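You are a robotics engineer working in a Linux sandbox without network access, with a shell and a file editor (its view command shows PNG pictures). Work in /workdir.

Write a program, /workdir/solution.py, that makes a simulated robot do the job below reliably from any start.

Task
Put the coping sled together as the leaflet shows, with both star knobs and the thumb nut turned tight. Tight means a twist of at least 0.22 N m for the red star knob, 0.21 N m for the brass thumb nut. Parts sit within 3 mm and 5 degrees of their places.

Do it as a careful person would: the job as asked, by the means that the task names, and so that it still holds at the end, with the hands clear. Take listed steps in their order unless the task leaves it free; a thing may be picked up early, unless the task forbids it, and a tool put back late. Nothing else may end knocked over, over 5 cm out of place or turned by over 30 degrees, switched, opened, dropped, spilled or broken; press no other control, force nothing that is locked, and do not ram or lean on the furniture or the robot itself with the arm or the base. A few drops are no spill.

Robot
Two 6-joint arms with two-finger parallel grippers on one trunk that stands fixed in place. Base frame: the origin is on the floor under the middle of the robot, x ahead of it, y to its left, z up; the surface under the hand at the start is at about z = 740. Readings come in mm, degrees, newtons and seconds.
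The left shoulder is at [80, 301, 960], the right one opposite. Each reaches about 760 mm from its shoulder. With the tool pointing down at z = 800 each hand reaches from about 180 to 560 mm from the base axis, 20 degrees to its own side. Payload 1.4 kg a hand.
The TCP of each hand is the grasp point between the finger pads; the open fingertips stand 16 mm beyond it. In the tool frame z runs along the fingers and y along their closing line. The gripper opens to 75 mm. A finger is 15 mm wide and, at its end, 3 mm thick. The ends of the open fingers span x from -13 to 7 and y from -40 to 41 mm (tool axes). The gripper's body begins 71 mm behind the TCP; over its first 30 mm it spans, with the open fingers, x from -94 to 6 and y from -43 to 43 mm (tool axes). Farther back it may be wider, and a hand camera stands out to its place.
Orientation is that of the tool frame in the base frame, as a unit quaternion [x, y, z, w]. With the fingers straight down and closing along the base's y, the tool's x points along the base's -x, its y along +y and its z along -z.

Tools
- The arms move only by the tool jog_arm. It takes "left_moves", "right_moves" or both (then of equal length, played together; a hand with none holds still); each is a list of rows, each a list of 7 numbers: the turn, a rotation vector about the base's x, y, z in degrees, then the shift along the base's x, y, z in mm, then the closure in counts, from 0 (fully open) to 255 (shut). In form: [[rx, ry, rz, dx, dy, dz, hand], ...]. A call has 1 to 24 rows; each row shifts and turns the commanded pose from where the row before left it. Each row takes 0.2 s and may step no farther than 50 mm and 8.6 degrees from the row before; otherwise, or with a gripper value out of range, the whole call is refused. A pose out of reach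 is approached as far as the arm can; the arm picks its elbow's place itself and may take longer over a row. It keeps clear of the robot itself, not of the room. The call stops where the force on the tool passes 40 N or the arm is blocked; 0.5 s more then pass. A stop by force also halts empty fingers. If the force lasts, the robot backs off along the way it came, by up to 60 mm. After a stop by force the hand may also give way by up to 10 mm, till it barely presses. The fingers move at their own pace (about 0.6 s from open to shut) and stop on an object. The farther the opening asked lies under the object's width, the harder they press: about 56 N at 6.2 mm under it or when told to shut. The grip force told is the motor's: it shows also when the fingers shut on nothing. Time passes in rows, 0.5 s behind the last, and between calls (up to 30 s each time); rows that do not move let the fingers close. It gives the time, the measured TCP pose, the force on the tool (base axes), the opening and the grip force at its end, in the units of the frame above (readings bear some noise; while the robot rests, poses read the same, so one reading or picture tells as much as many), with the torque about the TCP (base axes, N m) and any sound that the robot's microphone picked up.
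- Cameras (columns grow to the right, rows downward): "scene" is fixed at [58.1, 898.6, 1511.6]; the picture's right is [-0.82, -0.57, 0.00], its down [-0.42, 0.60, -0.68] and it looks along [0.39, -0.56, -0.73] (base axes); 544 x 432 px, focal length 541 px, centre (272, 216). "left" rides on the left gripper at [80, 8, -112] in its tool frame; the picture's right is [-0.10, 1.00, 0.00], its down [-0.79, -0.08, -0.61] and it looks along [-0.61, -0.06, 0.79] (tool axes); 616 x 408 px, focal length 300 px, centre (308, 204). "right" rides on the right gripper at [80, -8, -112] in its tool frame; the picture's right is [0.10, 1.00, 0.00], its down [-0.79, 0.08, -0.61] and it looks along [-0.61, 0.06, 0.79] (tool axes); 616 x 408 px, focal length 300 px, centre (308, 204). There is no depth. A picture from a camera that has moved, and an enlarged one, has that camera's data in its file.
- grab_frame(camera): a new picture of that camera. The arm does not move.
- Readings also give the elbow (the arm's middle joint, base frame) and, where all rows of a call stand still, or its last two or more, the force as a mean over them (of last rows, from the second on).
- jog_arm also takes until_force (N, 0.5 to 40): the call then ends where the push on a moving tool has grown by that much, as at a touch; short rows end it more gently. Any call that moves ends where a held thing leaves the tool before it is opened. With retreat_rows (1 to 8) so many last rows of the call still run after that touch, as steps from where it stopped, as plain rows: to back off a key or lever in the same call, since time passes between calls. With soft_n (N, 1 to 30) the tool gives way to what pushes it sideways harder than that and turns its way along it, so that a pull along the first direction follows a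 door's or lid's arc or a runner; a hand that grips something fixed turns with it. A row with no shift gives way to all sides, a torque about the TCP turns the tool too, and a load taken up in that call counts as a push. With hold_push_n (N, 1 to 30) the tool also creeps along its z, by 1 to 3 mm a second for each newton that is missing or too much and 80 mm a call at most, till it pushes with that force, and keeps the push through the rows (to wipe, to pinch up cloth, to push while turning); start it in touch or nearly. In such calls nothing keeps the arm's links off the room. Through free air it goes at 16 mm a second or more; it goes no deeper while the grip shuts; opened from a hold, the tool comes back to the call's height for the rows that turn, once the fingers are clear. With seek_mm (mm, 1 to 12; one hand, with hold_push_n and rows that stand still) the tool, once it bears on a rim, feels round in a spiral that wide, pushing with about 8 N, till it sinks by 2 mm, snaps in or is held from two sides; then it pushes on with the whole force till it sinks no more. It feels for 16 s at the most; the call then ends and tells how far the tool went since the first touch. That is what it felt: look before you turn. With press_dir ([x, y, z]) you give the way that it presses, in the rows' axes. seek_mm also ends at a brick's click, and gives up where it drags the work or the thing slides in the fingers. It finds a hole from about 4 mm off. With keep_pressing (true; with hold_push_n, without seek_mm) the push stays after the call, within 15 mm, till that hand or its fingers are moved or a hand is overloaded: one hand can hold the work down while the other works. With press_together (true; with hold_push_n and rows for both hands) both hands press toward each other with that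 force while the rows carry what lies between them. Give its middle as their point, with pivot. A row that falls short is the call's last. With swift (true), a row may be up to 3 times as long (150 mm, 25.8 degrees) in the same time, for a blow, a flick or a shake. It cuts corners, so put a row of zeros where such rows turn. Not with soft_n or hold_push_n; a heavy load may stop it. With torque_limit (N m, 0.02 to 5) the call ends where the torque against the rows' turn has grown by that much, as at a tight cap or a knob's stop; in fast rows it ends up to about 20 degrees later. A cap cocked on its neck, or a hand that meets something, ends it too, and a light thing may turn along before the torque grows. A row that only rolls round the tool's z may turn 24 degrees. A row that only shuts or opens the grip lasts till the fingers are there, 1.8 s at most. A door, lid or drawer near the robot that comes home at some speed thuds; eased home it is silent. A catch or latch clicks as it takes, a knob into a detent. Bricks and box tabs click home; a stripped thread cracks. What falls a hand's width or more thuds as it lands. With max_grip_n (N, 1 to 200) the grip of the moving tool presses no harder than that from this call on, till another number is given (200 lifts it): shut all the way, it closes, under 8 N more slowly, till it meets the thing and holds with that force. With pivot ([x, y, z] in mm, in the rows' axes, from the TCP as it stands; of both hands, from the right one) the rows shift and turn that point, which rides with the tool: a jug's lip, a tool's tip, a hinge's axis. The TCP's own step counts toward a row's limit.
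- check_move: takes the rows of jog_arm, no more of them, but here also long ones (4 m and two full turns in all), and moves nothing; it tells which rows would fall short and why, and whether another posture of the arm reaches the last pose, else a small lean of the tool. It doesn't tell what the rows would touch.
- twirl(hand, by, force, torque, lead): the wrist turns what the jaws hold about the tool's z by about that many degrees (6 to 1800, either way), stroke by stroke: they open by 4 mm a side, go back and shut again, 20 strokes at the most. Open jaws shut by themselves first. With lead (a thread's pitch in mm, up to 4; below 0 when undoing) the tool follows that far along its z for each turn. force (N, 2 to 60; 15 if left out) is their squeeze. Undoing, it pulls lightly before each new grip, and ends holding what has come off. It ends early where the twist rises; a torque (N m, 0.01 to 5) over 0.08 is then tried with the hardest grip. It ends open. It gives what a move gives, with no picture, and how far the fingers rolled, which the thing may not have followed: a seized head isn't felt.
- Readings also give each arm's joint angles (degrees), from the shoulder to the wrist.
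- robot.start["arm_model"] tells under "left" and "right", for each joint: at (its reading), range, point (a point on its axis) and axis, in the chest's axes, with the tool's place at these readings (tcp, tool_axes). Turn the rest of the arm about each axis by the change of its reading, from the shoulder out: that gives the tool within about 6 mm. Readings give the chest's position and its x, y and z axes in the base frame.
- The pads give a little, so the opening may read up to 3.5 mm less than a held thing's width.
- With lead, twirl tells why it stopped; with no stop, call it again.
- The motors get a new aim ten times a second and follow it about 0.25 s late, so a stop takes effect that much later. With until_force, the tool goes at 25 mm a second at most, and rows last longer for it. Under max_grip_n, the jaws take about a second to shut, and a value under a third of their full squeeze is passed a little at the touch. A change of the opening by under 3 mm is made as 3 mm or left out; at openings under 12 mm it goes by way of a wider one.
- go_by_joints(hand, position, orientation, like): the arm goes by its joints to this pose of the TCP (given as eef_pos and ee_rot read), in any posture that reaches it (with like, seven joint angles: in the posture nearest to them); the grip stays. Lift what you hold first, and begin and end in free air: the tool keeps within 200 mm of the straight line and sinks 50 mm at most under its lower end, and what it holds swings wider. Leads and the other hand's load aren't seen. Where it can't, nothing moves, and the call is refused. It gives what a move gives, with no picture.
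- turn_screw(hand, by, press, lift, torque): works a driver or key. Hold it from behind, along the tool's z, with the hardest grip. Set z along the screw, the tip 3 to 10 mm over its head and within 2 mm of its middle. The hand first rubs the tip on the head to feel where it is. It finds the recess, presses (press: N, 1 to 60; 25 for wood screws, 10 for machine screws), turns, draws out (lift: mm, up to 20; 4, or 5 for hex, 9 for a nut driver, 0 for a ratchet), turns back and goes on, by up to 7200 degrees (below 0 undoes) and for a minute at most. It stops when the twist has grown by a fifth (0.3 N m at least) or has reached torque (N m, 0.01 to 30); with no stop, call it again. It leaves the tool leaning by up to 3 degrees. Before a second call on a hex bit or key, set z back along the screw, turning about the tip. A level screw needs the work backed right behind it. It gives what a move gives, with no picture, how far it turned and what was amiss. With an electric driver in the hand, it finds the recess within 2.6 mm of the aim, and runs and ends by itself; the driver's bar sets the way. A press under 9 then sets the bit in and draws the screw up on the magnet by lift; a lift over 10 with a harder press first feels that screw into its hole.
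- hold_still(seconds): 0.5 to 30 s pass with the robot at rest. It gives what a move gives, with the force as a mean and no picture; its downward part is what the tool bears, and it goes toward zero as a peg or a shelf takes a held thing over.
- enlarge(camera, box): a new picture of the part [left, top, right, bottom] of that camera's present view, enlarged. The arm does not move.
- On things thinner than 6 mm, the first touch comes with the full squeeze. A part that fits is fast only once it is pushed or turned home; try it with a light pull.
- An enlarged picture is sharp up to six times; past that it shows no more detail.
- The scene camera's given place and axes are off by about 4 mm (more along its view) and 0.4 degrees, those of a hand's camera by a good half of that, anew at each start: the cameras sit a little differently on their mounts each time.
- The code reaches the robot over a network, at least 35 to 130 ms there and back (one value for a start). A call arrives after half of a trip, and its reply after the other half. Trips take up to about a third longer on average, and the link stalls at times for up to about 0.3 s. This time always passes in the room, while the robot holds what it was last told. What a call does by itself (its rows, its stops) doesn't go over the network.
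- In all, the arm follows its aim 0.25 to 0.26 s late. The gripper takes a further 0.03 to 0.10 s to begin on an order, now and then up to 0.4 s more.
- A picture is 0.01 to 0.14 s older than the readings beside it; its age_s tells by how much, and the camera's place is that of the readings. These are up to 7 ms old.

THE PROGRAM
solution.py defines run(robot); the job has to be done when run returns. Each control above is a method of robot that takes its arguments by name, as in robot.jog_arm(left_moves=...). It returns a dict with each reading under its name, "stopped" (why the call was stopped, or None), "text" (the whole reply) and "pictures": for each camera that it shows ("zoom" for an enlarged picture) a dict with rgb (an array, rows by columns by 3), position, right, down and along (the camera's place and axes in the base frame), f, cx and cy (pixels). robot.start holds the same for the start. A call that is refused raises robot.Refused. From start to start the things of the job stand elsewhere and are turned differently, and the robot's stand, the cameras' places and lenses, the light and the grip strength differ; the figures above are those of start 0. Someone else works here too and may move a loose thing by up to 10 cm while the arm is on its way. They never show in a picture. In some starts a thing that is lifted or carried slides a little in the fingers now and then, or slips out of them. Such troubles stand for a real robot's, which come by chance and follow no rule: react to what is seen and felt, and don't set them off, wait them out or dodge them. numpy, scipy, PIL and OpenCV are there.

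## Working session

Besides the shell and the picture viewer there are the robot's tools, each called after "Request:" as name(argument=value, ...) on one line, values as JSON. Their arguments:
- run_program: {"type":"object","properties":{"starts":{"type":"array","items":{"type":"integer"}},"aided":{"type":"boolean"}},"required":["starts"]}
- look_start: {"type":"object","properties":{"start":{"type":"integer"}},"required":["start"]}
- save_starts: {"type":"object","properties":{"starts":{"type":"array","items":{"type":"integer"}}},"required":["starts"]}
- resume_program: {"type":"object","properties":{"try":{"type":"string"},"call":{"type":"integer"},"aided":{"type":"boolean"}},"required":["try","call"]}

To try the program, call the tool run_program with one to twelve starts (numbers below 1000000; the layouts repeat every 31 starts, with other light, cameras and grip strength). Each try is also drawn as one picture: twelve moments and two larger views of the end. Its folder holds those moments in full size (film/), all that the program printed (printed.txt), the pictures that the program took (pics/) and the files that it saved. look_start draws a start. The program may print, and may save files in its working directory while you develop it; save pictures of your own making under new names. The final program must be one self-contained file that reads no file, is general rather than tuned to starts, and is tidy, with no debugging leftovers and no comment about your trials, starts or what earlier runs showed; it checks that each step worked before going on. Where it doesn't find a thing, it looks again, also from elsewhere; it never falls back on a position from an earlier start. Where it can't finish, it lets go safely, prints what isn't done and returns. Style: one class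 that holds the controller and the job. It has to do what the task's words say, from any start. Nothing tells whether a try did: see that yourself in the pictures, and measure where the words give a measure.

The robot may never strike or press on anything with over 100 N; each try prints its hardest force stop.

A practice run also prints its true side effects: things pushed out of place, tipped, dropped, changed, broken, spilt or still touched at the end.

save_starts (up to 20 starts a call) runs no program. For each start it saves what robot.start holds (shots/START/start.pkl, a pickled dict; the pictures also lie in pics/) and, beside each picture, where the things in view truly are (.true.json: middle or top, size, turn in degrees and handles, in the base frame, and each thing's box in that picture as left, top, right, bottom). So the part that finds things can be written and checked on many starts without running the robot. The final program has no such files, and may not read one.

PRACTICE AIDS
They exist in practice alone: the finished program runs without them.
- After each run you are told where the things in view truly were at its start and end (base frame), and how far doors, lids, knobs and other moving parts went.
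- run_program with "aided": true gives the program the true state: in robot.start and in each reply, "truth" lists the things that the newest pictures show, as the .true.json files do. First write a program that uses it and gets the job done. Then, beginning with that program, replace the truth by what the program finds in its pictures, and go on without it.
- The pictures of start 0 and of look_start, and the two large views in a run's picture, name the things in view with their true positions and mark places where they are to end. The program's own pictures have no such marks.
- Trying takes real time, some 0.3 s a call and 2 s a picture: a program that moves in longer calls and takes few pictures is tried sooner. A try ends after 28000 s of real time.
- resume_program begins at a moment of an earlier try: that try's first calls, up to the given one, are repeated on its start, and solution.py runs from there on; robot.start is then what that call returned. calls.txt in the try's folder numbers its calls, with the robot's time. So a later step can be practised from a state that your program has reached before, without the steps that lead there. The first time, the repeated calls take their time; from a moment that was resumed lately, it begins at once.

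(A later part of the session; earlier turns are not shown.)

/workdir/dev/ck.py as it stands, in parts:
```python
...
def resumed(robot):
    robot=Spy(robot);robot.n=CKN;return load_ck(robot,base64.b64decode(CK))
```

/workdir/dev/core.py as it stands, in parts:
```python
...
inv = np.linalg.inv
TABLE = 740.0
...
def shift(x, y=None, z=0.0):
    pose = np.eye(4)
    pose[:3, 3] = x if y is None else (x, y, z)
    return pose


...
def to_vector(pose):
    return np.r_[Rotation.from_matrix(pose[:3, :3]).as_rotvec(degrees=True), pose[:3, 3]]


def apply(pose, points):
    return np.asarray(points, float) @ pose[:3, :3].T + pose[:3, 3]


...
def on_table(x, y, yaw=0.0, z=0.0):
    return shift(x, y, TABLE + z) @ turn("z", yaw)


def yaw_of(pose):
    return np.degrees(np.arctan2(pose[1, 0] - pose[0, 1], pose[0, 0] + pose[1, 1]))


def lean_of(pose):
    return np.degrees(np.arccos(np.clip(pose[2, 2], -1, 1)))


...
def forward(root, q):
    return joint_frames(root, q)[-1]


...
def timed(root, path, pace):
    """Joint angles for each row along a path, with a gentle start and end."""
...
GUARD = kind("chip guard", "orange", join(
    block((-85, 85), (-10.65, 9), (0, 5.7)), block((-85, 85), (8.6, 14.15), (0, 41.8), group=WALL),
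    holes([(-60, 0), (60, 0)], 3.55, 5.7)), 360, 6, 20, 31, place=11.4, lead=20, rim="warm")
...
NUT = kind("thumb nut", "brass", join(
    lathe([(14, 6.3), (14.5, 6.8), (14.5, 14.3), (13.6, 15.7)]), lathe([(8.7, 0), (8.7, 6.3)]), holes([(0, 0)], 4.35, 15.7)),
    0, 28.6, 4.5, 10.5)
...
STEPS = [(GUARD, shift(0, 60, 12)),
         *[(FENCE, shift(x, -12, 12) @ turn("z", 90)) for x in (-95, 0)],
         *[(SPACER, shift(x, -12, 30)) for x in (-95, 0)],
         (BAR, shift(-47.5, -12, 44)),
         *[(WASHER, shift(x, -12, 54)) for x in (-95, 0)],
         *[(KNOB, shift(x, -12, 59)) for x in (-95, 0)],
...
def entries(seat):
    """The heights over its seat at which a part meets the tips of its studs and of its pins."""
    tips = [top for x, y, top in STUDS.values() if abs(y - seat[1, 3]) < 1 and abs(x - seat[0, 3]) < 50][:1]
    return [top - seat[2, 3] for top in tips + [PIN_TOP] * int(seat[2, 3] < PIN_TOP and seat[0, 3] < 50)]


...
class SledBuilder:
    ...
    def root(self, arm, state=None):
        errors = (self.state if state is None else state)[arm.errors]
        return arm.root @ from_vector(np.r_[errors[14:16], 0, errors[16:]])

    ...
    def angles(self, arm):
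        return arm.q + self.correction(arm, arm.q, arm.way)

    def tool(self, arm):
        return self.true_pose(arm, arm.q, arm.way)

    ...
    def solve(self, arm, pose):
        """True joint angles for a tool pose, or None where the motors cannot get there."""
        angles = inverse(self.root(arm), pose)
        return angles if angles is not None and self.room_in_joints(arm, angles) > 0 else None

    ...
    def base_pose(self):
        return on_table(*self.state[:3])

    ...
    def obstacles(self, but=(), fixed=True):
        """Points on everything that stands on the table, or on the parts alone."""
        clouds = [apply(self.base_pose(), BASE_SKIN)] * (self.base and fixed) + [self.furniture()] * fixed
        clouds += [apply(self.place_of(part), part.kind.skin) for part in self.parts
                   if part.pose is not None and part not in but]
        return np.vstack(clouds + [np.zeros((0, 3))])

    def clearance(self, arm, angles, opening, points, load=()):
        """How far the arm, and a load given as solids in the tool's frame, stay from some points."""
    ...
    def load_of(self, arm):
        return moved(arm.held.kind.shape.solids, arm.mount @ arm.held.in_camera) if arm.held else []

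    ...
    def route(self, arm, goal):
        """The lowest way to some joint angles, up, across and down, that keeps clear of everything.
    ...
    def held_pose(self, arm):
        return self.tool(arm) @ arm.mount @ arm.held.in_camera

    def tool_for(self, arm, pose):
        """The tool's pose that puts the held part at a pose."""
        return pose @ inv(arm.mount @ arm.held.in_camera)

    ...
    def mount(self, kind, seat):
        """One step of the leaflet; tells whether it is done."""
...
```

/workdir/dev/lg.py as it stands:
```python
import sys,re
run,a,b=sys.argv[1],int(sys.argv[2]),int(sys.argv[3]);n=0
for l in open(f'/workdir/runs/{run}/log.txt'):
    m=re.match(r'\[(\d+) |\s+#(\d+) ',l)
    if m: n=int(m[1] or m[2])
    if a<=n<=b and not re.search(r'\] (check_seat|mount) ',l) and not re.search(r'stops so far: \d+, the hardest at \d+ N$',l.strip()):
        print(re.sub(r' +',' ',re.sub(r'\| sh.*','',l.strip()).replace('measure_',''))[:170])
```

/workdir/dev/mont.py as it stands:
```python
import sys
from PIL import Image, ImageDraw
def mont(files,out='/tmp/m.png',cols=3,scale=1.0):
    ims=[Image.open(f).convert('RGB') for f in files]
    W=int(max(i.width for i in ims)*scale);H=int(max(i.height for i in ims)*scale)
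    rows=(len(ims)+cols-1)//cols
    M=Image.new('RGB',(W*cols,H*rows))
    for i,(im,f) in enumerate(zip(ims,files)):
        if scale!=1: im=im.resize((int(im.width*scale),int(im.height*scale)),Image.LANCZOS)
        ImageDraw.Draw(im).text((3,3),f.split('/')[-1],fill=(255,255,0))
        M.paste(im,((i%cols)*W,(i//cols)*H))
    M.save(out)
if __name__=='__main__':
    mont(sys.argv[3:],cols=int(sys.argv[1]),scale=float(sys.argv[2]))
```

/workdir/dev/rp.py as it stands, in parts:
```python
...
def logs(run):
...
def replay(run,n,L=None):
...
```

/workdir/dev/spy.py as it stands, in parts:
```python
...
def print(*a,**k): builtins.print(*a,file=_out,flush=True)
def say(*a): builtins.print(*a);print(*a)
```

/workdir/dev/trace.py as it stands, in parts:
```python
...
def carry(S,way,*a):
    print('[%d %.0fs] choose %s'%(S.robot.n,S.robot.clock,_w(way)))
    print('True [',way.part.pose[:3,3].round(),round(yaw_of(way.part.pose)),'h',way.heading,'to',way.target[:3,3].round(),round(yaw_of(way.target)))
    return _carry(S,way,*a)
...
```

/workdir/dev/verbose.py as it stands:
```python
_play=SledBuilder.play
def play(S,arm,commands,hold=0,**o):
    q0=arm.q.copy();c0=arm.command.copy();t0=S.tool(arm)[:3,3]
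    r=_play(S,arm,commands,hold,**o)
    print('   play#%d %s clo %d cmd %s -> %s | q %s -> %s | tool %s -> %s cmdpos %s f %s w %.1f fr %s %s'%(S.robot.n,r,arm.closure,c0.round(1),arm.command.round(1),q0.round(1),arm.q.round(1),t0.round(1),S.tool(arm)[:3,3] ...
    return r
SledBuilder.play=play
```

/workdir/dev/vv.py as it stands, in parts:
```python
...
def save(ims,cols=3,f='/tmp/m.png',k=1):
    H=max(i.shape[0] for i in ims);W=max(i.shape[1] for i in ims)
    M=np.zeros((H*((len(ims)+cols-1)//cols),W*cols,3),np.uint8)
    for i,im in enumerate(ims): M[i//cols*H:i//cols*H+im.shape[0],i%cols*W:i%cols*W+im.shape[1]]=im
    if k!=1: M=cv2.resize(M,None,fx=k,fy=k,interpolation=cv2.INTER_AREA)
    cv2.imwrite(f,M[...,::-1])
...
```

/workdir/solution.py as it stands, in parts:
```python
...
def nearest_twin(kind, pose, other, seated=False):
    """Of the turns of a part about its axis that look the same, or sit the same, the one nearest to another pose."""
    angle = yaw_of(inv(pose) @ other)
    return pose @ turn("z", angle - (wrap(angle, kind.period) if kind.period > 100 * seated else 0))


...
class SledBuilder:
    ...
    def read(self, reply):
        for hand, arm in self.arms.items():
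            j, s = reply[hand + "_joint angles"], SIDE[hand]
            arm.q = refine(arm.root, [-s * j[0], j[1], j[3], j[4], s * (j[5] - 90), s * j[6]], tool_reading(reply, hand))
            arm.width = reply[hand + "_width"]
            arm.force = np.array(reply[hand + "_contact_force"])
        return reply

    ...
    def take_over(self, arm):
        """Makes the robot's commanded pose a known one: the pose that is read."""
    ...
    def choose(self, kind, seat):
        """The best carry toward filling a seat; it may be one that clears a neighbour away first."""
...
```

```bash
cd /workdir && cat > dev/pic.py <<'E'
from rp import *
import subprocess
F=[]
for a in sys.argv[3:]:
    run,ns=a.split(':');L=logs(run)
    for n in ns.split(','):
        k=min(L,key=lambda m:abs(m-int(n)));im=Image.open(L[k]['file']).convert('RGB');f='/tmp/%s_%d.png'%(run.split('start')[1],k);im.save(f);F.append(f)
subprocess.run(['python3','/workdir/dev/mont.py',sys.argv[1],sys.argv[2],*F])
E
dev/py dev/pic.py 3 0.9 057_start47:64,71,136,141 057_start169:70,108,223,230,234 057_start161:1005,1072,1076; dev/py - <<'E'
from rp import *
L=logs('057_start169')
for n in sorted(L):
    if 66<=n<=135 and n-1 not in L: e=L[n];print(n,e['h'],e['q'].round(1),e['width'],e['state'][:3].round(1))
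E
python3 dev/lg.py 057_start161 992 1020 | cut -c1-200;  python3 dev/lg.py 057_start169 215 231 | cut -c1-200
```

```text
67 left [ -1.7  62.9  46.3  69.8 -34.7 -92.7] 4.8 [497.5 214.6 -90.6]
72 left [ -1.8  60.4  50.5  66.8 -34.8 -93.5] 4.8 [496.4 214.6 -91.2]
75 left [ -1.7  60.7  50.7  66.8 -36.3 -95.5] 4.8 [496.  214.6 -91.5]
78 left [ -1.6  60.6  50.9  66.8 -36.6 -95.9] 4.8 [496.1 215.  -91.7]
81 left [ -1.6  60.6  50.9  66.8 -36.7 -96.1] 4.8 [496.2 215.2 -91.9]
84 left [ -1.6  60.6  50.9  66.7 -36.7 -95.6] 4.8 [496.4 215.4 -92. ]
87 left [ -1.6  60.6  50.9  66.7 -36.8 -96. ] 4.8 [496.5 215.5 -92.1]
90 left [ -1.6  60.5  51.   66.7 -37.3 -96.6] 4.8 [496.6 215.6 -92.2]
93 left [ -1.6  60.9  51.   66.7 -38.1 -96.6] 4.8 [496.7 215.6 -92.2]
96 left [ -1.5  60.7  50.8  66.8 -37.8 -96.6] 4.8 [496.9 215.9 -92.3]
100 left [ -1.6  61.3  50.5  66.8 -38.  -96.6] 4.8 [497.  216.2 -92.4]
103 left [ -1.2  61.2  51.2  65.3 -39.3 -97.1] 4.8 [497.3 216.4 -92.4]
106 left [ -2.4  64.2  43.9  72.  -35.7 -96.3] 4.6 [497.4 216.4 -92.5]
110 left [ -2.4  64.9  42.8  72.3 -36.5 -98.3] 4.6 [497.5 216.6 -92.5]
113 left [ -2.4  65.2  42.4  72.6 -36.5 -98.1] 4.6 [497.6 216.6 -92.5]
116 left [ -2.4  65.3  42.4  72.8 -36.5 -98. ] 4.6 [497.6 216.7 -92.5]
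119 left [ -2.4  65.5  41.9  73.  -36.2 -97.3] 4.6 [497.7 216.8 -92.5]
122 left [ -2.4  65.5  41.9  73.  -36.2 -97.7] 4.8 [497.7 216.8 -92.5]
125 left [ -2.4  65.6  41.8  73.1 -36.1 -97.8] 4.8 [497.8 216.9 -92.5]
128 left [ -2.4  65.6  41.8  73.1 -36.1 -97.9] 4.8 [497.9 216.9 -92.6]
131 left [ -2.4  65.6  41.8  73.  -36.  -97.9] 4.8 [498.  217.  -92.6]
134 left [ -2.4  65.6  41.9  72.9 -35.9 -97.5] 4.8 [498.1 217.  -92.6]
[992 1418s] inspect [ 0.6 0.5 0. -0.4 0.2 0.6] sh 0.98/0.92 n 111 d [ 0.6 0.5 0. -0.4 0.2 0.6]
[992 1418s] choose nut r t35 c12.8
True [ [ 653. -111. 741.] 0 h 15 to [461. 79. 822.] 30
[997 1433s] loose sh 0.94/0.94 n 68 d [-0.1 0.3 0. -2.1 -0.2 1.7]
[999 1435s] loose sh 0.97/0.99 n 72 d [-0.1 0.2 -0. -2.1 -1. 2.2]
[1001 1437s] loose sh 0.97/0.99 n 74 d [-0.1 0.2 -0. -4.1 -1.7 1.6]
[1001 1437s] reach_for True calls 4 miss [ 3.6 -0.3 1.6]
[1003 1438s] held True w 27.6 sh 0.95/0.97 n 53 d [-0.1 0.2 0. -0.7 0.7 0.6]
[1005 1440s] held True w 27.6 sh 0.95/0.97 n 53 d [-0. 0.1 0. -0.3 -0.1 0.1]
[1005 1440s] take True
#1006 jog_arm: heard: thud / stopped in row 6 (right hand): the held thing left the tool; the commanded pose is now the measured one
[1017 1461s] search thumb nut False
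[1017 1461s] choose NONE thumb nut
[215 214s] misfit z23 [-2.7 -0.7 0. -3.6 2. -5.3] 
[216 216s] enter False
[217 216s] held True w 4.4 sh 0.92/0.73 n 48 d [-0. -1.1 0.4 -0.3 0.6 1.9]
[219 216s] misfit z23 [ 0.1 -2.6 -0.7 -2.4 -5.2 -14.3] 
[222 219s] misfit z23 None 
[222 219s] enter False
[223 219s] held True w 4.6 sh 0.92/0.66 n 47 d [-0.1 0.2 -0.1 -0.2 -0. -0. ]
[223 219s] thread_on False
#224 jog_arm: stopped in row 10 (left hand): the held thing left the tool; the commanded pose is now the measured one
[230 235s] search chip guard [548. 348. 747.]
[230 235s] choose guard l t5 c11.5
True [ [548. 348. 747.] 118 h 180 to [559. 215. 752.] -93Traceback (most recent call last):
  File "/workdir/dev/pic.py", line 4, in <module>
    for a in sys.argv[3:]:
             ^^^
NameError: name 'sys' is not defined. Did you forget to import 'sys'?
```

```bash
cd /workdir && sed -i 's/^import subprocess/import subprocess,sys/' dev/pic.py && dev/py dev/pic.py 3 0.9 057_start47:64,71,136,141 057_start169:69,107,223,230,234 057_start161:1005,1072,1076
```

```text
(no output)
```

View /tmp/m.png

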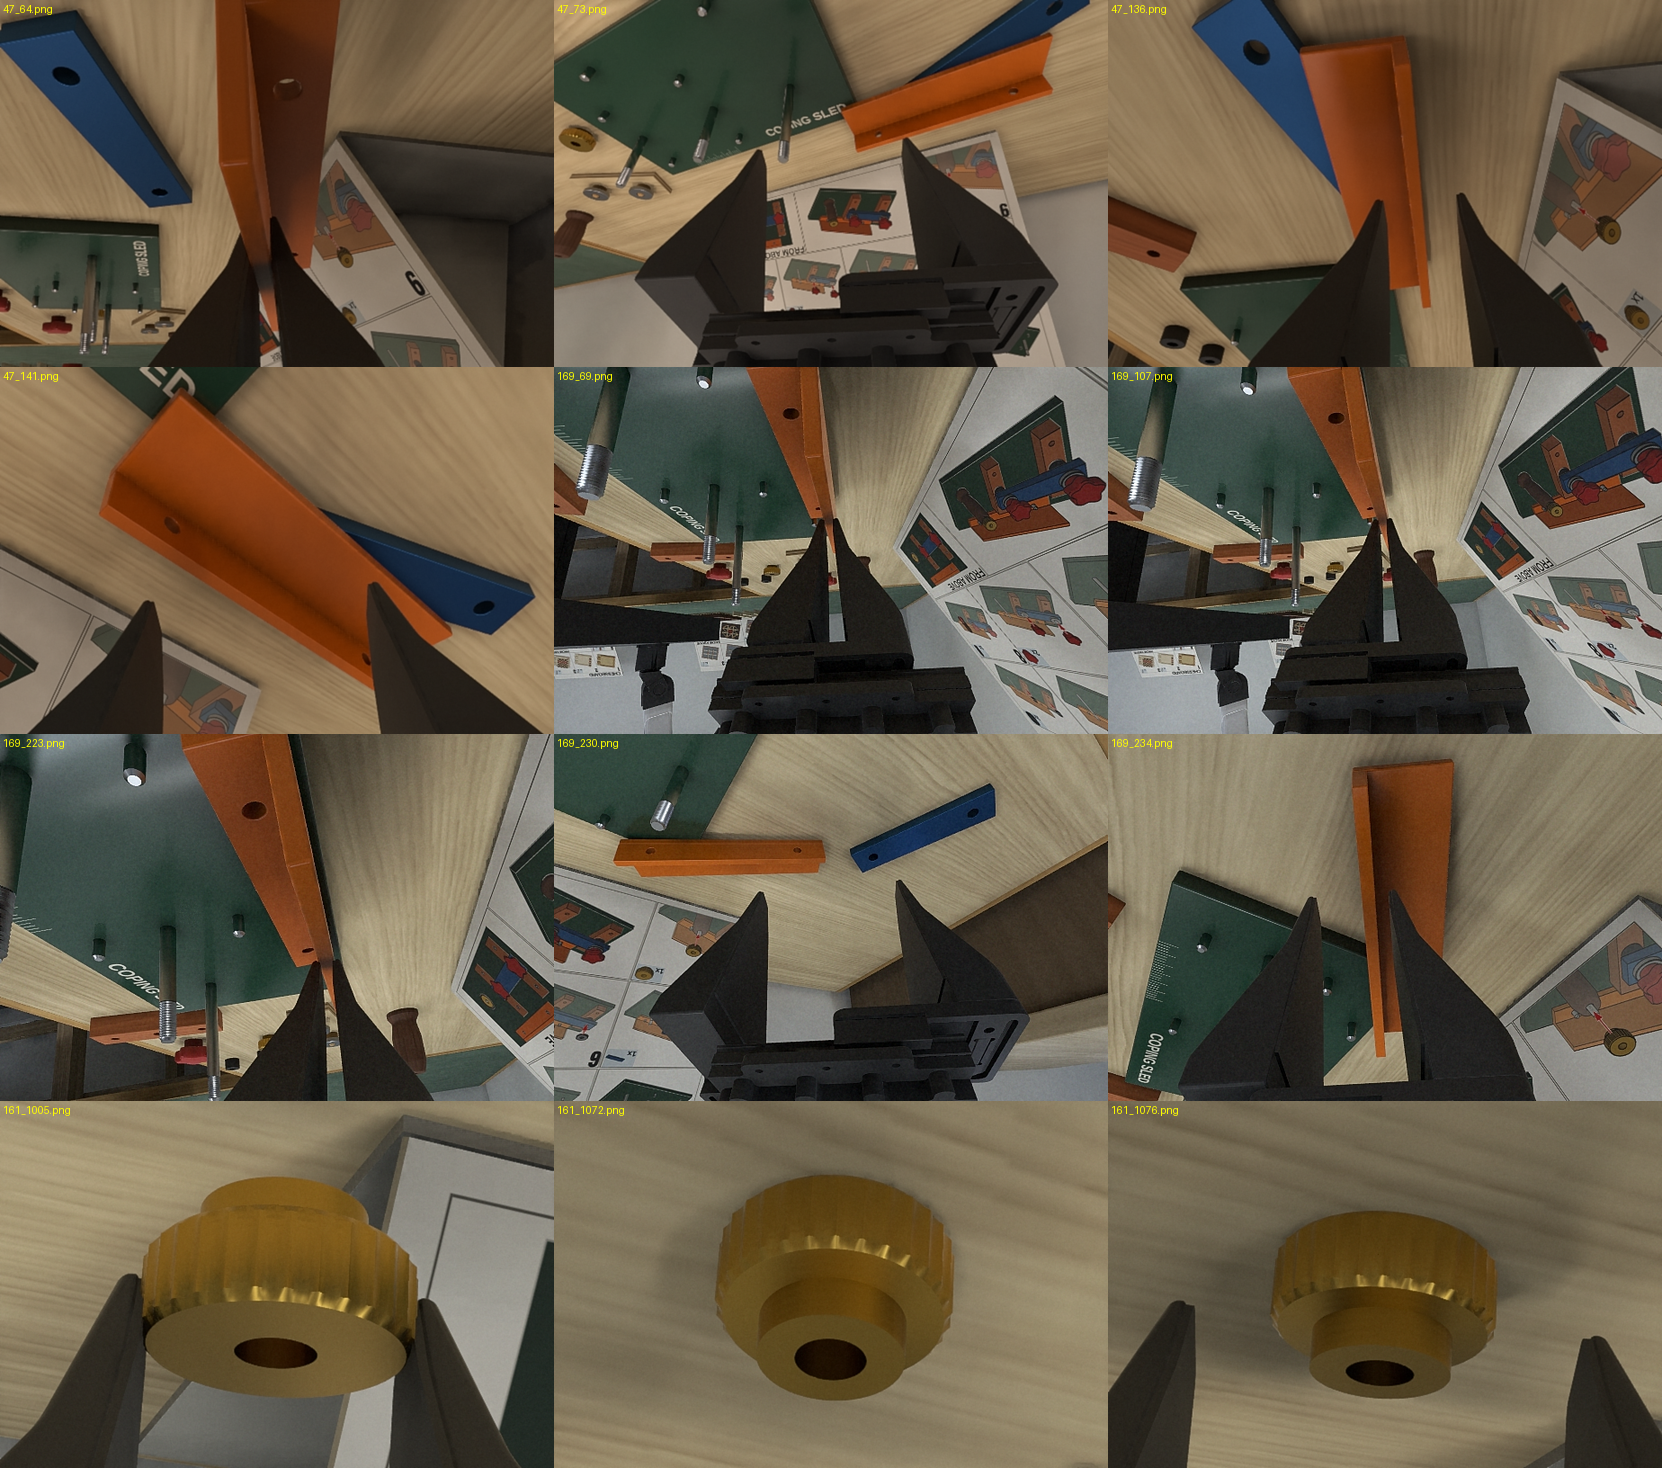

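```bash
cd /workdir && cat > /tmp/r1.py <<'E'
from rp import *
for run,n,kind,seat in (('057_start47',67,GUARD,STEPS[0][1]),('057_start161',1005,NUT,STEPS[-1][1])):
    S,v=replay(run,n);a=v.arm;a.command=a.q.copy()
    print(run,a.q.round(1),S.tool(a)[:3,3].round(),'leaflet',S.fixtures['leaflet'][0][:3,3].round(),yaw_of(S.fixtures['leaflet'][0]))
    print(' part in tool',to_vector(a.mount@a.held.in_camera).round(1),' tool in part',inv(a.mount@a.held.in_camera)[:3,3].round(1), 'tips',apply(inv(a.mount@a.held.in_camera),[(0,0,15),(6,0,15),(-6.3,0,15)]).round(1).tolist())
    entry=shift(0,0,entries(seat)[0])@seat
    tgt=S.base_pose()@shift(0,0,22)@entry
    if kind is NUT: tgt=on_table(*tgt[:2,3],30+yaw_of(S.held_pose(a)),tgt[2,3]-TABLE)
    goal=S.solve(a,S.tool_for(a,tgt))
    path=S.route(a,goal);P=S.obstacles();ld=S.load_of(a)
    for i,q in enumerate(timed(a.root,[S.angles(a),*path],1.0)):
        T=forward(S.root(a),q);print(i+1,q.round(1),T[:3,3].round(),'lean %.0f'%(180-lean_of(T)),'clear %.0f'%S.clearance(a,q,a.width,P,ld))
E
dev/py /tmp/r1.py; sed -n '66,70p' runs/057_start47/calls.txt; sed -n '1004,1008p' runs/057_start161/calls.txt
```

```text
057_start47 [  4.7  67.7  33.6  68.6 -33.3 -77.9] [610. 294. 834.] leaflet [659.  30. 740.] -90.0
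 part in tool [171.5  -0.1 -53.8   3.5  11.5  40.6]  tool in part [20.3 11.3 35.4] tips [[11.7, 11.4, 23.1], [16.7, 11.4, 19.6], [6.6, 11.4, 26.7]]
1 [  5.7  68.9  31.1  74.3 -35.  -78.7] [610. 294. 852.] lean 35 clear 25
2 [  5.7  64.7  30.   76.8 -35.  -78.7] [610. 294. 893.] lean 36 clear 40
3 [  3.   59.9  35.2  74.3 -34.6 -77. ] [607. 269. 912.] lean 36 clear 40
4 [ -1.5  56.   42.   70.4 -34.1 -74.1] [597. 229. 915.] lean 36 clear 40
5 [ -5.9  52.   48.8  66.6 -33.5 -71.3] [582. 190. 917.] lean 36 clear 40
6 [-10.4  48.1  55.6  62.7 -33.  -68.4] [563. 153. 918.] lean 35 clear 40
7 [-14.9  44.1  62.5  58.8 -32.4 -65.5] [540. 119. 918.] lean 35 clear 40
8 [-19.4  40.1  69.3  54.9 -31.8 -62.6] [513.  88. 917.] lean 35 clear 40
9 [-24.   36.1  76.2  50.9 -31.3 -59.7] [482.  60. 916.] lean 35 clear 40
10 [-28.6  32.1  83.2  47.  -30.7 -56.7] [448.  35. 913.] lean 35 clear 40
11 [-33.1  28.2  90.2  42.8 -30.2 -53.9] [413.  16. 909.] lean 35 clear 40
12 [-33.1  31.   95.8  34.4 -30.1 -53.8] [413.  16. 867.] lean 35 clear 40
13 [-33.2  34.1  99.1  27.9 -30.1 -53.7] [413.  16. 834.] lean 35 clear 34
14 [-33.2  35.5 100.1  25.5 -30.1 -53.7] [413.  16. 821.] lean 35 clear 22
057_start161 [17.  64.1 48.8 30.5  1.2 -3.7] [ 647. -115.  815.] leaflet [704. 135. 740.] -90.0
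 part in tool [  18.8 -143.    -6.2   10.8    0.1   21.6]  tool in part [-3.8 -1.1 23.8] tips [[4.7, 1.2, 11.7], [0.0, -0.1, 8.1], [9.6, 2.5, 15.4]]
1 [17.1 64.4 46.4 34.6 -0.9 -1.8] [ 647. -115.  836.] lean 36 clear 40
2 [17.  63.9 38.5 43.  -0.9 -1.8] [ 647. -115.  875.] lean 36 clear 40
3 [19.5 61.9 39.7 43.7 -0.6 -1.5] [635. -90. 886.] lean 36 clear 40
4 [23.3 58.5 45.9 40.9 -0.1 -1. ] [613. -56. 887.] lean 36 clear 40
5 [27.1 55.1 52.  38.1  0.3 -0.5] [588. -23. 888.] lean 36 clear 40
6 [30.9 51.6 58.3 35.3  0.8  0. ] [559.   7. 888.] lean 36 clear 40
7 [34.8 48.2 64.5 32.4  1.2  0.6] [528.  33. 888.] lean 36 clear 40
8 [38.6 44.7 70.9 29.5  1.7  1.1] [494.  56. 887.] lean 36 clear 30
9 [41.8 41.8 76.  27.2  2.   1.5] [465.  72. 885.] lean 36 clear 25
10 [42.6 41.3 77.8 25.9  2.1  1.6] [458.  76. 881.] lean 36 clear 22
66 136.0 s enlarge
67 136.0 s enlarge
68 139.8 s jog_arm
69 140.6 s go_by_joints
70 141.6 s jog_arm
1004 1439.9 s jog_arm
1005 1439.9 s enlarge
1006 1442.8 s jog_arm
1007 1443.6 s go_by_joints
1008 1444.5 s jog_arm
```

```bash
cd /workdir && cp -r src /tmp/src_057 && cat > dev/t25.py <<'E'
def run(robot):
    S=resumed(robot);S.read(S.robot.hold_still(seconds=.5));S.steps=STEPS[sum(p.mounted for p in S.parts):]
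    for arm in S.arms.values(): S.take_over(arm)
    kind,seat=S.steps[0];way=S.choose(kind,seat)
    place=nearest_twin(kind, seat, inv(S.base_pose()) @ way.target, seated=True)
    S.put_by=lambda *a:None
    say(S.carry(way,place))
E
python3 dev/build.py dev/spy.py dev/ck.py dev/trace.py dev/verbose.py dev/t25.py 057_start169:51 && python3 -m py_compile solution.py && echo ok; python3 dev/lg.py 057_start50 95 260 | cut -c1-110 | awk 'NR<75'; cat src/b_shape.py
```

```text
ok
[95 163s] search_base True [503.3 175.4 -86.4]
[95 163s] slide_base True [503.3 175.4 -86.4] wanted [497. 182.] -85
[95 163s] plan_slide [0. 0. 0.] 0 parts
[95 163s] choose guard l t5 c14.4
True [ [502. 414. 740.] -163 h 180 to [563. 179. 752.] -86
[98 176s] loose sh 1.00/1.00 n 146 d [ 0. -0. 0. 0.6 -0. 0.7]
[100 180s] loose sh 1.00/1.00 n 116 d [ 0.1 -0.2 0.1 0.7 -1. 1. ]
[102 181s] loose sh 1.00/1.00 n 105 d [ 0.1 0. 0. 0.3 -0.5 1.1]
[102 181s] reach_for True calls 4 miss [-2.3 0.8 -2.9]
[104 183s] held True w 5.4 sh 1.00/1.00 n 94 d [-0.5 -0.2 0.4 -0.1 0.8 -0.4]
[109 185s] held True w 5.4 sh 1.00/0.97 n 126 d [-0.1 0.1 -0. -0.2 0. -0.3]
[109 185s] take True
[112 190s] held True w 5.4 sh 1.00/1.00 n 97 d [ 0.1 0.2 0. -0.1 -0. -0.1]
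[114 190s] misfit z24 [ -0. 1.7 -0.2 -2.5 3. -14. ] 
[118 194s] misfit z23 [ 0.1 1.6 0.1 -4.1 3.3 0.1] 
[121 195s] misfit z23 [-0.3 0.6 0.1 0.5 1.8 -2.4] 
[124 196s] misfit z23 [ 0.5 4.7 0.1 -14.9 4.6 -23.6] 
[127 198s] misfit z23 [-0.8 0. 0. 3.4 -0.4 -2.8] 
[131 201s] misfit z23 [ 0.1 4.8 0. -18.6 4. -4.5] 
[134 202s] misfit z23 [ -0.1 1.2 -0.1 -2.1 1. -13.5] 
[138 205s] misfit z23 [-0.3 -0.2 -0. 2.2 1.1 -2.4] 
[141 206s] misfit z23 [ -0.2 2.5 -0.1 -8.3 1.5 -17.4] 
[144 208s] misfit z23 [-0.7 -0.4 -0.2 1.2 -0.9 8. ] 
[147 210s] misfit z23 [-0.5 -0.2 0. 0.7 -0.1 2.8] 
[150 211s] misfit z23 [-0.5 -0.2 0. 0.8 -0.1 1.4] 
[153 213s] misfit z23 [ -0.3 0.7 -0. -1.6 0.4 -11.9] 
[154 214s] enter False
[155 214s] held True w 5.4 sh 1.00/1.00 n 97 d [ 0. 0. -0. -0.1 0. -0.1]
[157 214s] misfit z23 [ -0.3 0.7 0. -1.5 0.3 -11.4] 
[160 216s] misfit z23 [-0.6 -0.3 -0. 0.9 -0.7 2.2] 
[163 217s] misfit z23 None 
[163 217s] enter False
[164 217s] held True w 5.4 sh 1.00/1.00 n 97 d [ 0.1 0.1 0. -0.1 0. 0. ]
[166 217s] misfit z23 [ 0.2 0.1 -0.1 1.4 1.9 -10.7] 
[170 220s] misfit z23 [-0.2 0.5 -0.1 -2. 1.1 -1.7] 
[173 222s] misfit z23 [-0.3 0.5 -0.1 -2.2 0.8 -2. ] 
[176 223s] misfit z23 [-0.3 0.5 -0.1 -1.1 0.4 -8.9] 
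[179 225s] misfit z23 [-0.5 -0.5 -0.1 2.9 -0.5 -2.1] 
[182 226s] misfit z23 [-0.5 -0.1 -0.1 -0.1 -0.3 4.7] 
[185 228s] misfit z23 [-0.4 0.3 -0.1 -0. -0.4 -9.1] 
[189 230s] misfit z23 [ -0.1 3.4 -0.1 -14.8 1.9 -0. ] 
[192 232s] misfit z23 [ 0.4 1. -0.1 -3.4 2.7 -10.3] 
[195 233s] misfit z23 [-0.3 -0.8 -0. 4.1 -0. -2. ] 
[198 235s] misfit z23 [-0.4 0.1 0. -0.3 -0.2 -0.9] 
[201 236s] misfit z23 [-0.4 0.1 -0. -0. -0.3 -4.8] 
[202 238s] enter False
[203 240s] sink to 20 b0 got 1.8 [-0.5 0.1 -1.5 0.1]
[204 241s] sink to 20 b0 got 2.2 [ 0.8 -0.2 0.9 6.6]
[205 243s] sink to 20 b0 got 11.2 [ 0.1 0. -0.6 1.3]
[206 245s] sink to 20 b0 got 0.4 [-1. 0.3 -1.7 -2.3]
[207 246s] sink to 20 b0 got -1.1 [-1.8 0.5 -2.7 -6.6]
[208 248s] sink to 19 b0 got 0.0 [ 0.8 -0.1 0.6 7. ]
[209 249s] sink to 20 b0 got 8.7 [ 0.7 -0.2 0.6 5. ]
[210 251s] sink to 20 b0 got 21.0 [ 3.5 -1. 4.1 16.5]
[211 251s] held True w 5.4 sh 1.00/1.00 n 97 d [-0.1 -0. 0. -0.1 -0. 0.2]
[213 251s] misfit z23 [ 0.8 2.7 0.1 -10.5 6.3 -9.4] 
[216 253s] misfit z23 [-0.8 -0.1 0.1 3.8 -0.2 -3. ] 
[219 254s] misfit z23 None 
[219 254s] enter False
[220 256s] sink to 20 b0 got 11.2 [ 1.3 -0.5 2.2 7.7]
[221 258s] sink to 20 b0 got 13.2 [ 0.6 -0. 0.4 3.3]
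[222 259s] sink to 20 b0 got 11.4 [-0.4 0.1 -0. -1.3]
[223 261s] sink to 20 b0 got 10.8 [-0. -0.2 1.2 0.5]
[224 262s] sink to 20 b0 got 10.4 [ 0.5 -0.4 2. 3.9]
[225 264s] sink to 20 b0 got -3.9 [-2.2 0.5 -1.7 -7.3]
[226 266s] sink to 16 b0 got 23.3 [ 1.4 -0.3 0.6 5.5]
[227 266s] held True w 5.4 sh 1.00/1.00 n 97 d [ 0.1 0.1 -0. -0. 0. 0. ]
[229 266s] misfit z23 [ 0.4 2.3 -0.1 -10.4 0.5 -11.7] 
[232 267s] misfit z23 [ 0.2 -1.4 -0.1 5.5 -0.6 -2.2] 
[235 269s] misfit z23 [ 0.2 0.3 -0. -0.3 -0. 6.1] 
[238 270s] misfit z23 [ 0.1 0.1 -0. 1.1 -0.5 -1.3] 
[241 272s] misfit z23 [ 0.2 0.2 -0. 0.8 -0.4 -2.1] 
[244 273s] misfit z23 [ 1.1 3.9 -0. -12.9 2.7 -22. ] 
[247 275s] misfit z23 [ 0.4 0.9 -0.1 -2.4 0.5 -1.5] 


# ---------------------------------------------------------------- shapes

# Edges are: the outline of a coloured body, the rim of a coloured face, the rim of a hole, the outline of bare metal,
# and the edges of a tall face, which takes the colour of the table where it is seen nearly edge-on.
OUTLINE, FACE, HOLE, METAL, WALL = range(5)


def ring(radius, z, count=24, centre=(0.0, 0.0)):
    a = np.arange(count) * 2 * np.pi / count
    return np.c_[centre[0] + radius * np.cos(a), centre[1] + radius * np.sin(a), np.full(count, z)]


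def solid(points):
    """A convex body, as its corners and its planes."""
    points = np.asarray(points, float)
    faces = ConvexHull(points)
    return Record(points=points[faces.vertices], planes=np.unique(faces.equations.round(4), axis=0))


def moved(bodies, pose):
    """Copies of convex bodies at a pose."""
    return [Record(points=apply(pose, body.points), planes=body.planes @ inv(pose)) for body in bodies]


def piece(edges=(), rings=(), solids=()):
    """Edges: point, tangent, the two faces' normals, group. Rings: centre, radius, normal, group."""
    return Record(edges=np.array(edges, float).reshape(-1, 13), rings=np.array(rings, float).reshape(-1, 7),
                  solids=list(solids))


def join(*pieces):
    return piece(np.vstack([p.edges for p in pieces]), np.vstack([p.rings for p in pieces]),
                 [s for p in pieces for s in p.solids])


def line(a, b, normal_1, normal_2, step, group):
    count = int(norm(b - a) / step + 0.3)
    return [[*(a + (b - a) * (i + 0.5) / count), *unit(b - a), *normal_1, *normal_2, group] for i in range(count)]


def circle(centre, radius, z, normal_1, normal_2, group, count=48):
    """The two normals are given as (radial, upward)."""
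    rows = []
    for c, s, _ in ring(1, 0, count):
        normals = [unit(np.array([n[0] * c, n[0] * s, n[1]])) for n in (normal_1, normal_2)]
        rows.append([centre[0] + radius * c, centre[1] + radius * s, z, -s, c, 0, *normals[0], *normals[1], group])
    return rows


def hull(points, step=2.5, group=OUTLINE):
    """A convex body with flat faces."""
    points, edges = np.array(points, float), []
    faces = ConvexHull(points)
    for i, corners in enumerate(faces.simplices):
        for k, j in enumerate(faces.neighbors[i]):
            if j > i and norm(faces.equations[i] - faces.equations[j]) > 1e-3:
                edges += line(*points[np.delete(corners, k)], *faces.equations[[i, j], :3], step, group)
    return piece(edges, solids=[solid(points)])


def block(x, y, z, chamfer=0.0, step=2.5, group=OUTLINE):
    """A box between the limits x, y and z."""
    corners = np.array([(a, b, c) for a in x for b in y for c in z], float)
    inward = np.sign(corners.mean(0) - corners) * chamfer
    return hull(np.vstack([corners + inward * (1 - axis) for axis in np.eye(3)]), step, group)


def lathe(profile, centre=(0.0, 0.0), group=OUTLINE, count=48, step=1.5, splits=()):
    """A round body from its (radius, z) profile, bottom to top; convex between the split indices."""
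    profile = np.array(profile, float)
    slopes = np.diff(profile, axis=0)
    normals = np.vstack([[0, -1], unit(np.c_[slopes[:, 1], -slopes[:, 0]]), [0, 1]])
    edges, rings = [], []
    for i, (radius, z) in enumerate(profile):
        if normals[i, 0] * normals[i + 1, 1] - normals[i, 1] * normals[i + 1, 0] > 0:
            edges += circle(centre, radius, z, normals[i], normals[i + 1], group, count)
    for start, slope, normal in zip(profile, slopes, normals[1:]):
        n = int(norm(slope) / step)
        for radius, z in start + np.outer((np.arange(n) + 0.5) / max(n, 1), slope):
            rings.append([*centre, z, radius, *normal, group])
    cuts = [0, *splits, len(profile) - 1]
    solids = [solid(np.vstack([ring(r, z, 16, centre) for r, z in profile[a:b + 1]])) for a, b in zip(cuts, cuts[1:])]
    return piece(edges, rings, solids)


def holes(centres, radius, z, count=24):
    return piece([row for centre in centres for row in circle(centre, radius, z, (0, 1), (-1, 0), HOLE, count)])


def star(profile, depth, lobes=5, count=100):
    """A body whose (radius, z) profile swells and shrinks by a depth from lobe to lobe."""
    profile, a = np.array(profile, float), np.arange(count) * 2 * np.pi / count
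    slopes = np.diff(profile, axis=0)
    normals = np.vstack([[0, -1], unit(np.c_[slopes[:, 1], -slopes[:, 0]]), [0, 1]])
    levels = [ring(radius + depth * np.cos(lobes * a), z, count) for radius, z in profile]
    edges = []
    for points, below, above in zip(levels, normals, normals[1:]):
        along = unit(np.roll(points, -1, 0) - np.roll(points, 1, 0))
        out = np.cross(along, (0, 0, 1))
        edges.append(np.c_[points, along, out * below[0] + (0, 0, below[1]), out * above[0] + (0, 0, above[1]),
                           np.full(count, OUTLINE)])
    axis = [(0, 0, profile[0, 1]), (0, 0, profile[-1, 1])]
    span = np.arange(-count // lobes // 2, count // lobes // 2 + 1, 2)
    return piece(np.vstack(edges), solids=[solid(np.vstack([axis] + [level[span + k] for level in levels]))
                                           for k in range(0, count, count // lobes)])


def skin(bodies, step=4.0):
    """Points spread over the faces of convex bodies."""
    points = []
    for body in bodies:
        for a, b, c in body.points[ConvexHull(body.points).simplices]:
            n = int(max(norm(b - a), norm(c - a), norm(c - b)) / step) + 1
            i, j = np.triu_indices(n + 1)
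            points.append(a + np.outer(i, b - c) / n + np.outer(j, c - a) / n)
    points = np.vstack(points)
    return points[np.unique((points / step).round(), axis=0, return_index=True)[1]]


def distance(points, bodies, limit=40.0):
    """How near some points come to convex bodies, up to a limit; negative inside them."""
    for body in bodies:
        near = points[((points > body.points.min(0) - limit) & (points < body.points.max(0) + limit)).all(1)]
        if len(near):
            limit = min(limit, (near @ body.planes[:, :3].T + body.planes[:, 3]).max(1).min())
    return limit
```

```bash
cd /workdir; wc -l src/*.py; cat dev/t25.py; cat dev/ck.py
```

```text
   200 src/a_geom.py
   128 src/b_shape.py
   299 src/c_vis.py
   207 src/d_models.py
   170 src/m_motion.py
   127 src/n_sight.py
    96 src/o_plan.py
   117 src/p_survey.py
   121 src/q_grasp.py
   351 src/r_handle.py
   113 src/s_screw.py
    90 src/t_arrange.py
   114 src/u_job.py
  2133 total
def run(robot):
    S=resumed(robot);S.read(S.robot.hold_still(seconds=.5));S.steps=STEPS[sum(p.mounted for p in S.parts):]
    for arm in S.arms.values(): S.take_over(arm)
    kind,seat=S.steps[0];way=S.choose(kind,seat)
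    place=nearest_twin(kind, seat, inv(S.base_pose()) @ way.target, seated=True)
    S.put_by=lambda *a:None
    say(S.carry(way,place))
import pickle,io,zlib,base64
def _shared():
    d={k.name:k for k in KINDS};d.update(board=BOARD_SKIN,leaflet=LEAFLET_SKIN,trunk=TRUNK_SKIN);return d
def dump_ck(S):
    ids={id(v):k for k,v in _shared().items()}
    class P(pickle.Pickler):
        def persistent_id(s,o):
            if id(o) in ids: return ids[id(o)]
            if o is Record: return 'Record'
            if isinstance(o,np.ndarray) and o.ndim==3 and o.shape[0]>100: return 'none'
    f=io.BytesIO();P(f).dump({k:v for k,v in S.__dict__.items() if k!='robot' and not callable(v)});return zlib.compress(f.getvalue())
def load_ck(robot,b):
    sh=dict(_shared(),Record=Record,none=None)
    class U(pickle.Unpickler):
        def persistent_load(s,k): return sh[k]
    S=SledBuilder.__new__(SledBuilder);S.__dict__.update(U(io.BytesIO(zlib.decompress(b))).load());S.robot=robot;return S
def save_ck(S,tag=''):
    with open('ck.pkl','ab') as f: pickle.dump((S.robot.n,tag,dump_ck(S)),f)
def resumed(robot):
    robot=Spy(robot);robot.n=CKN;return load_ck(robot,base64.b64decode(CK))
```

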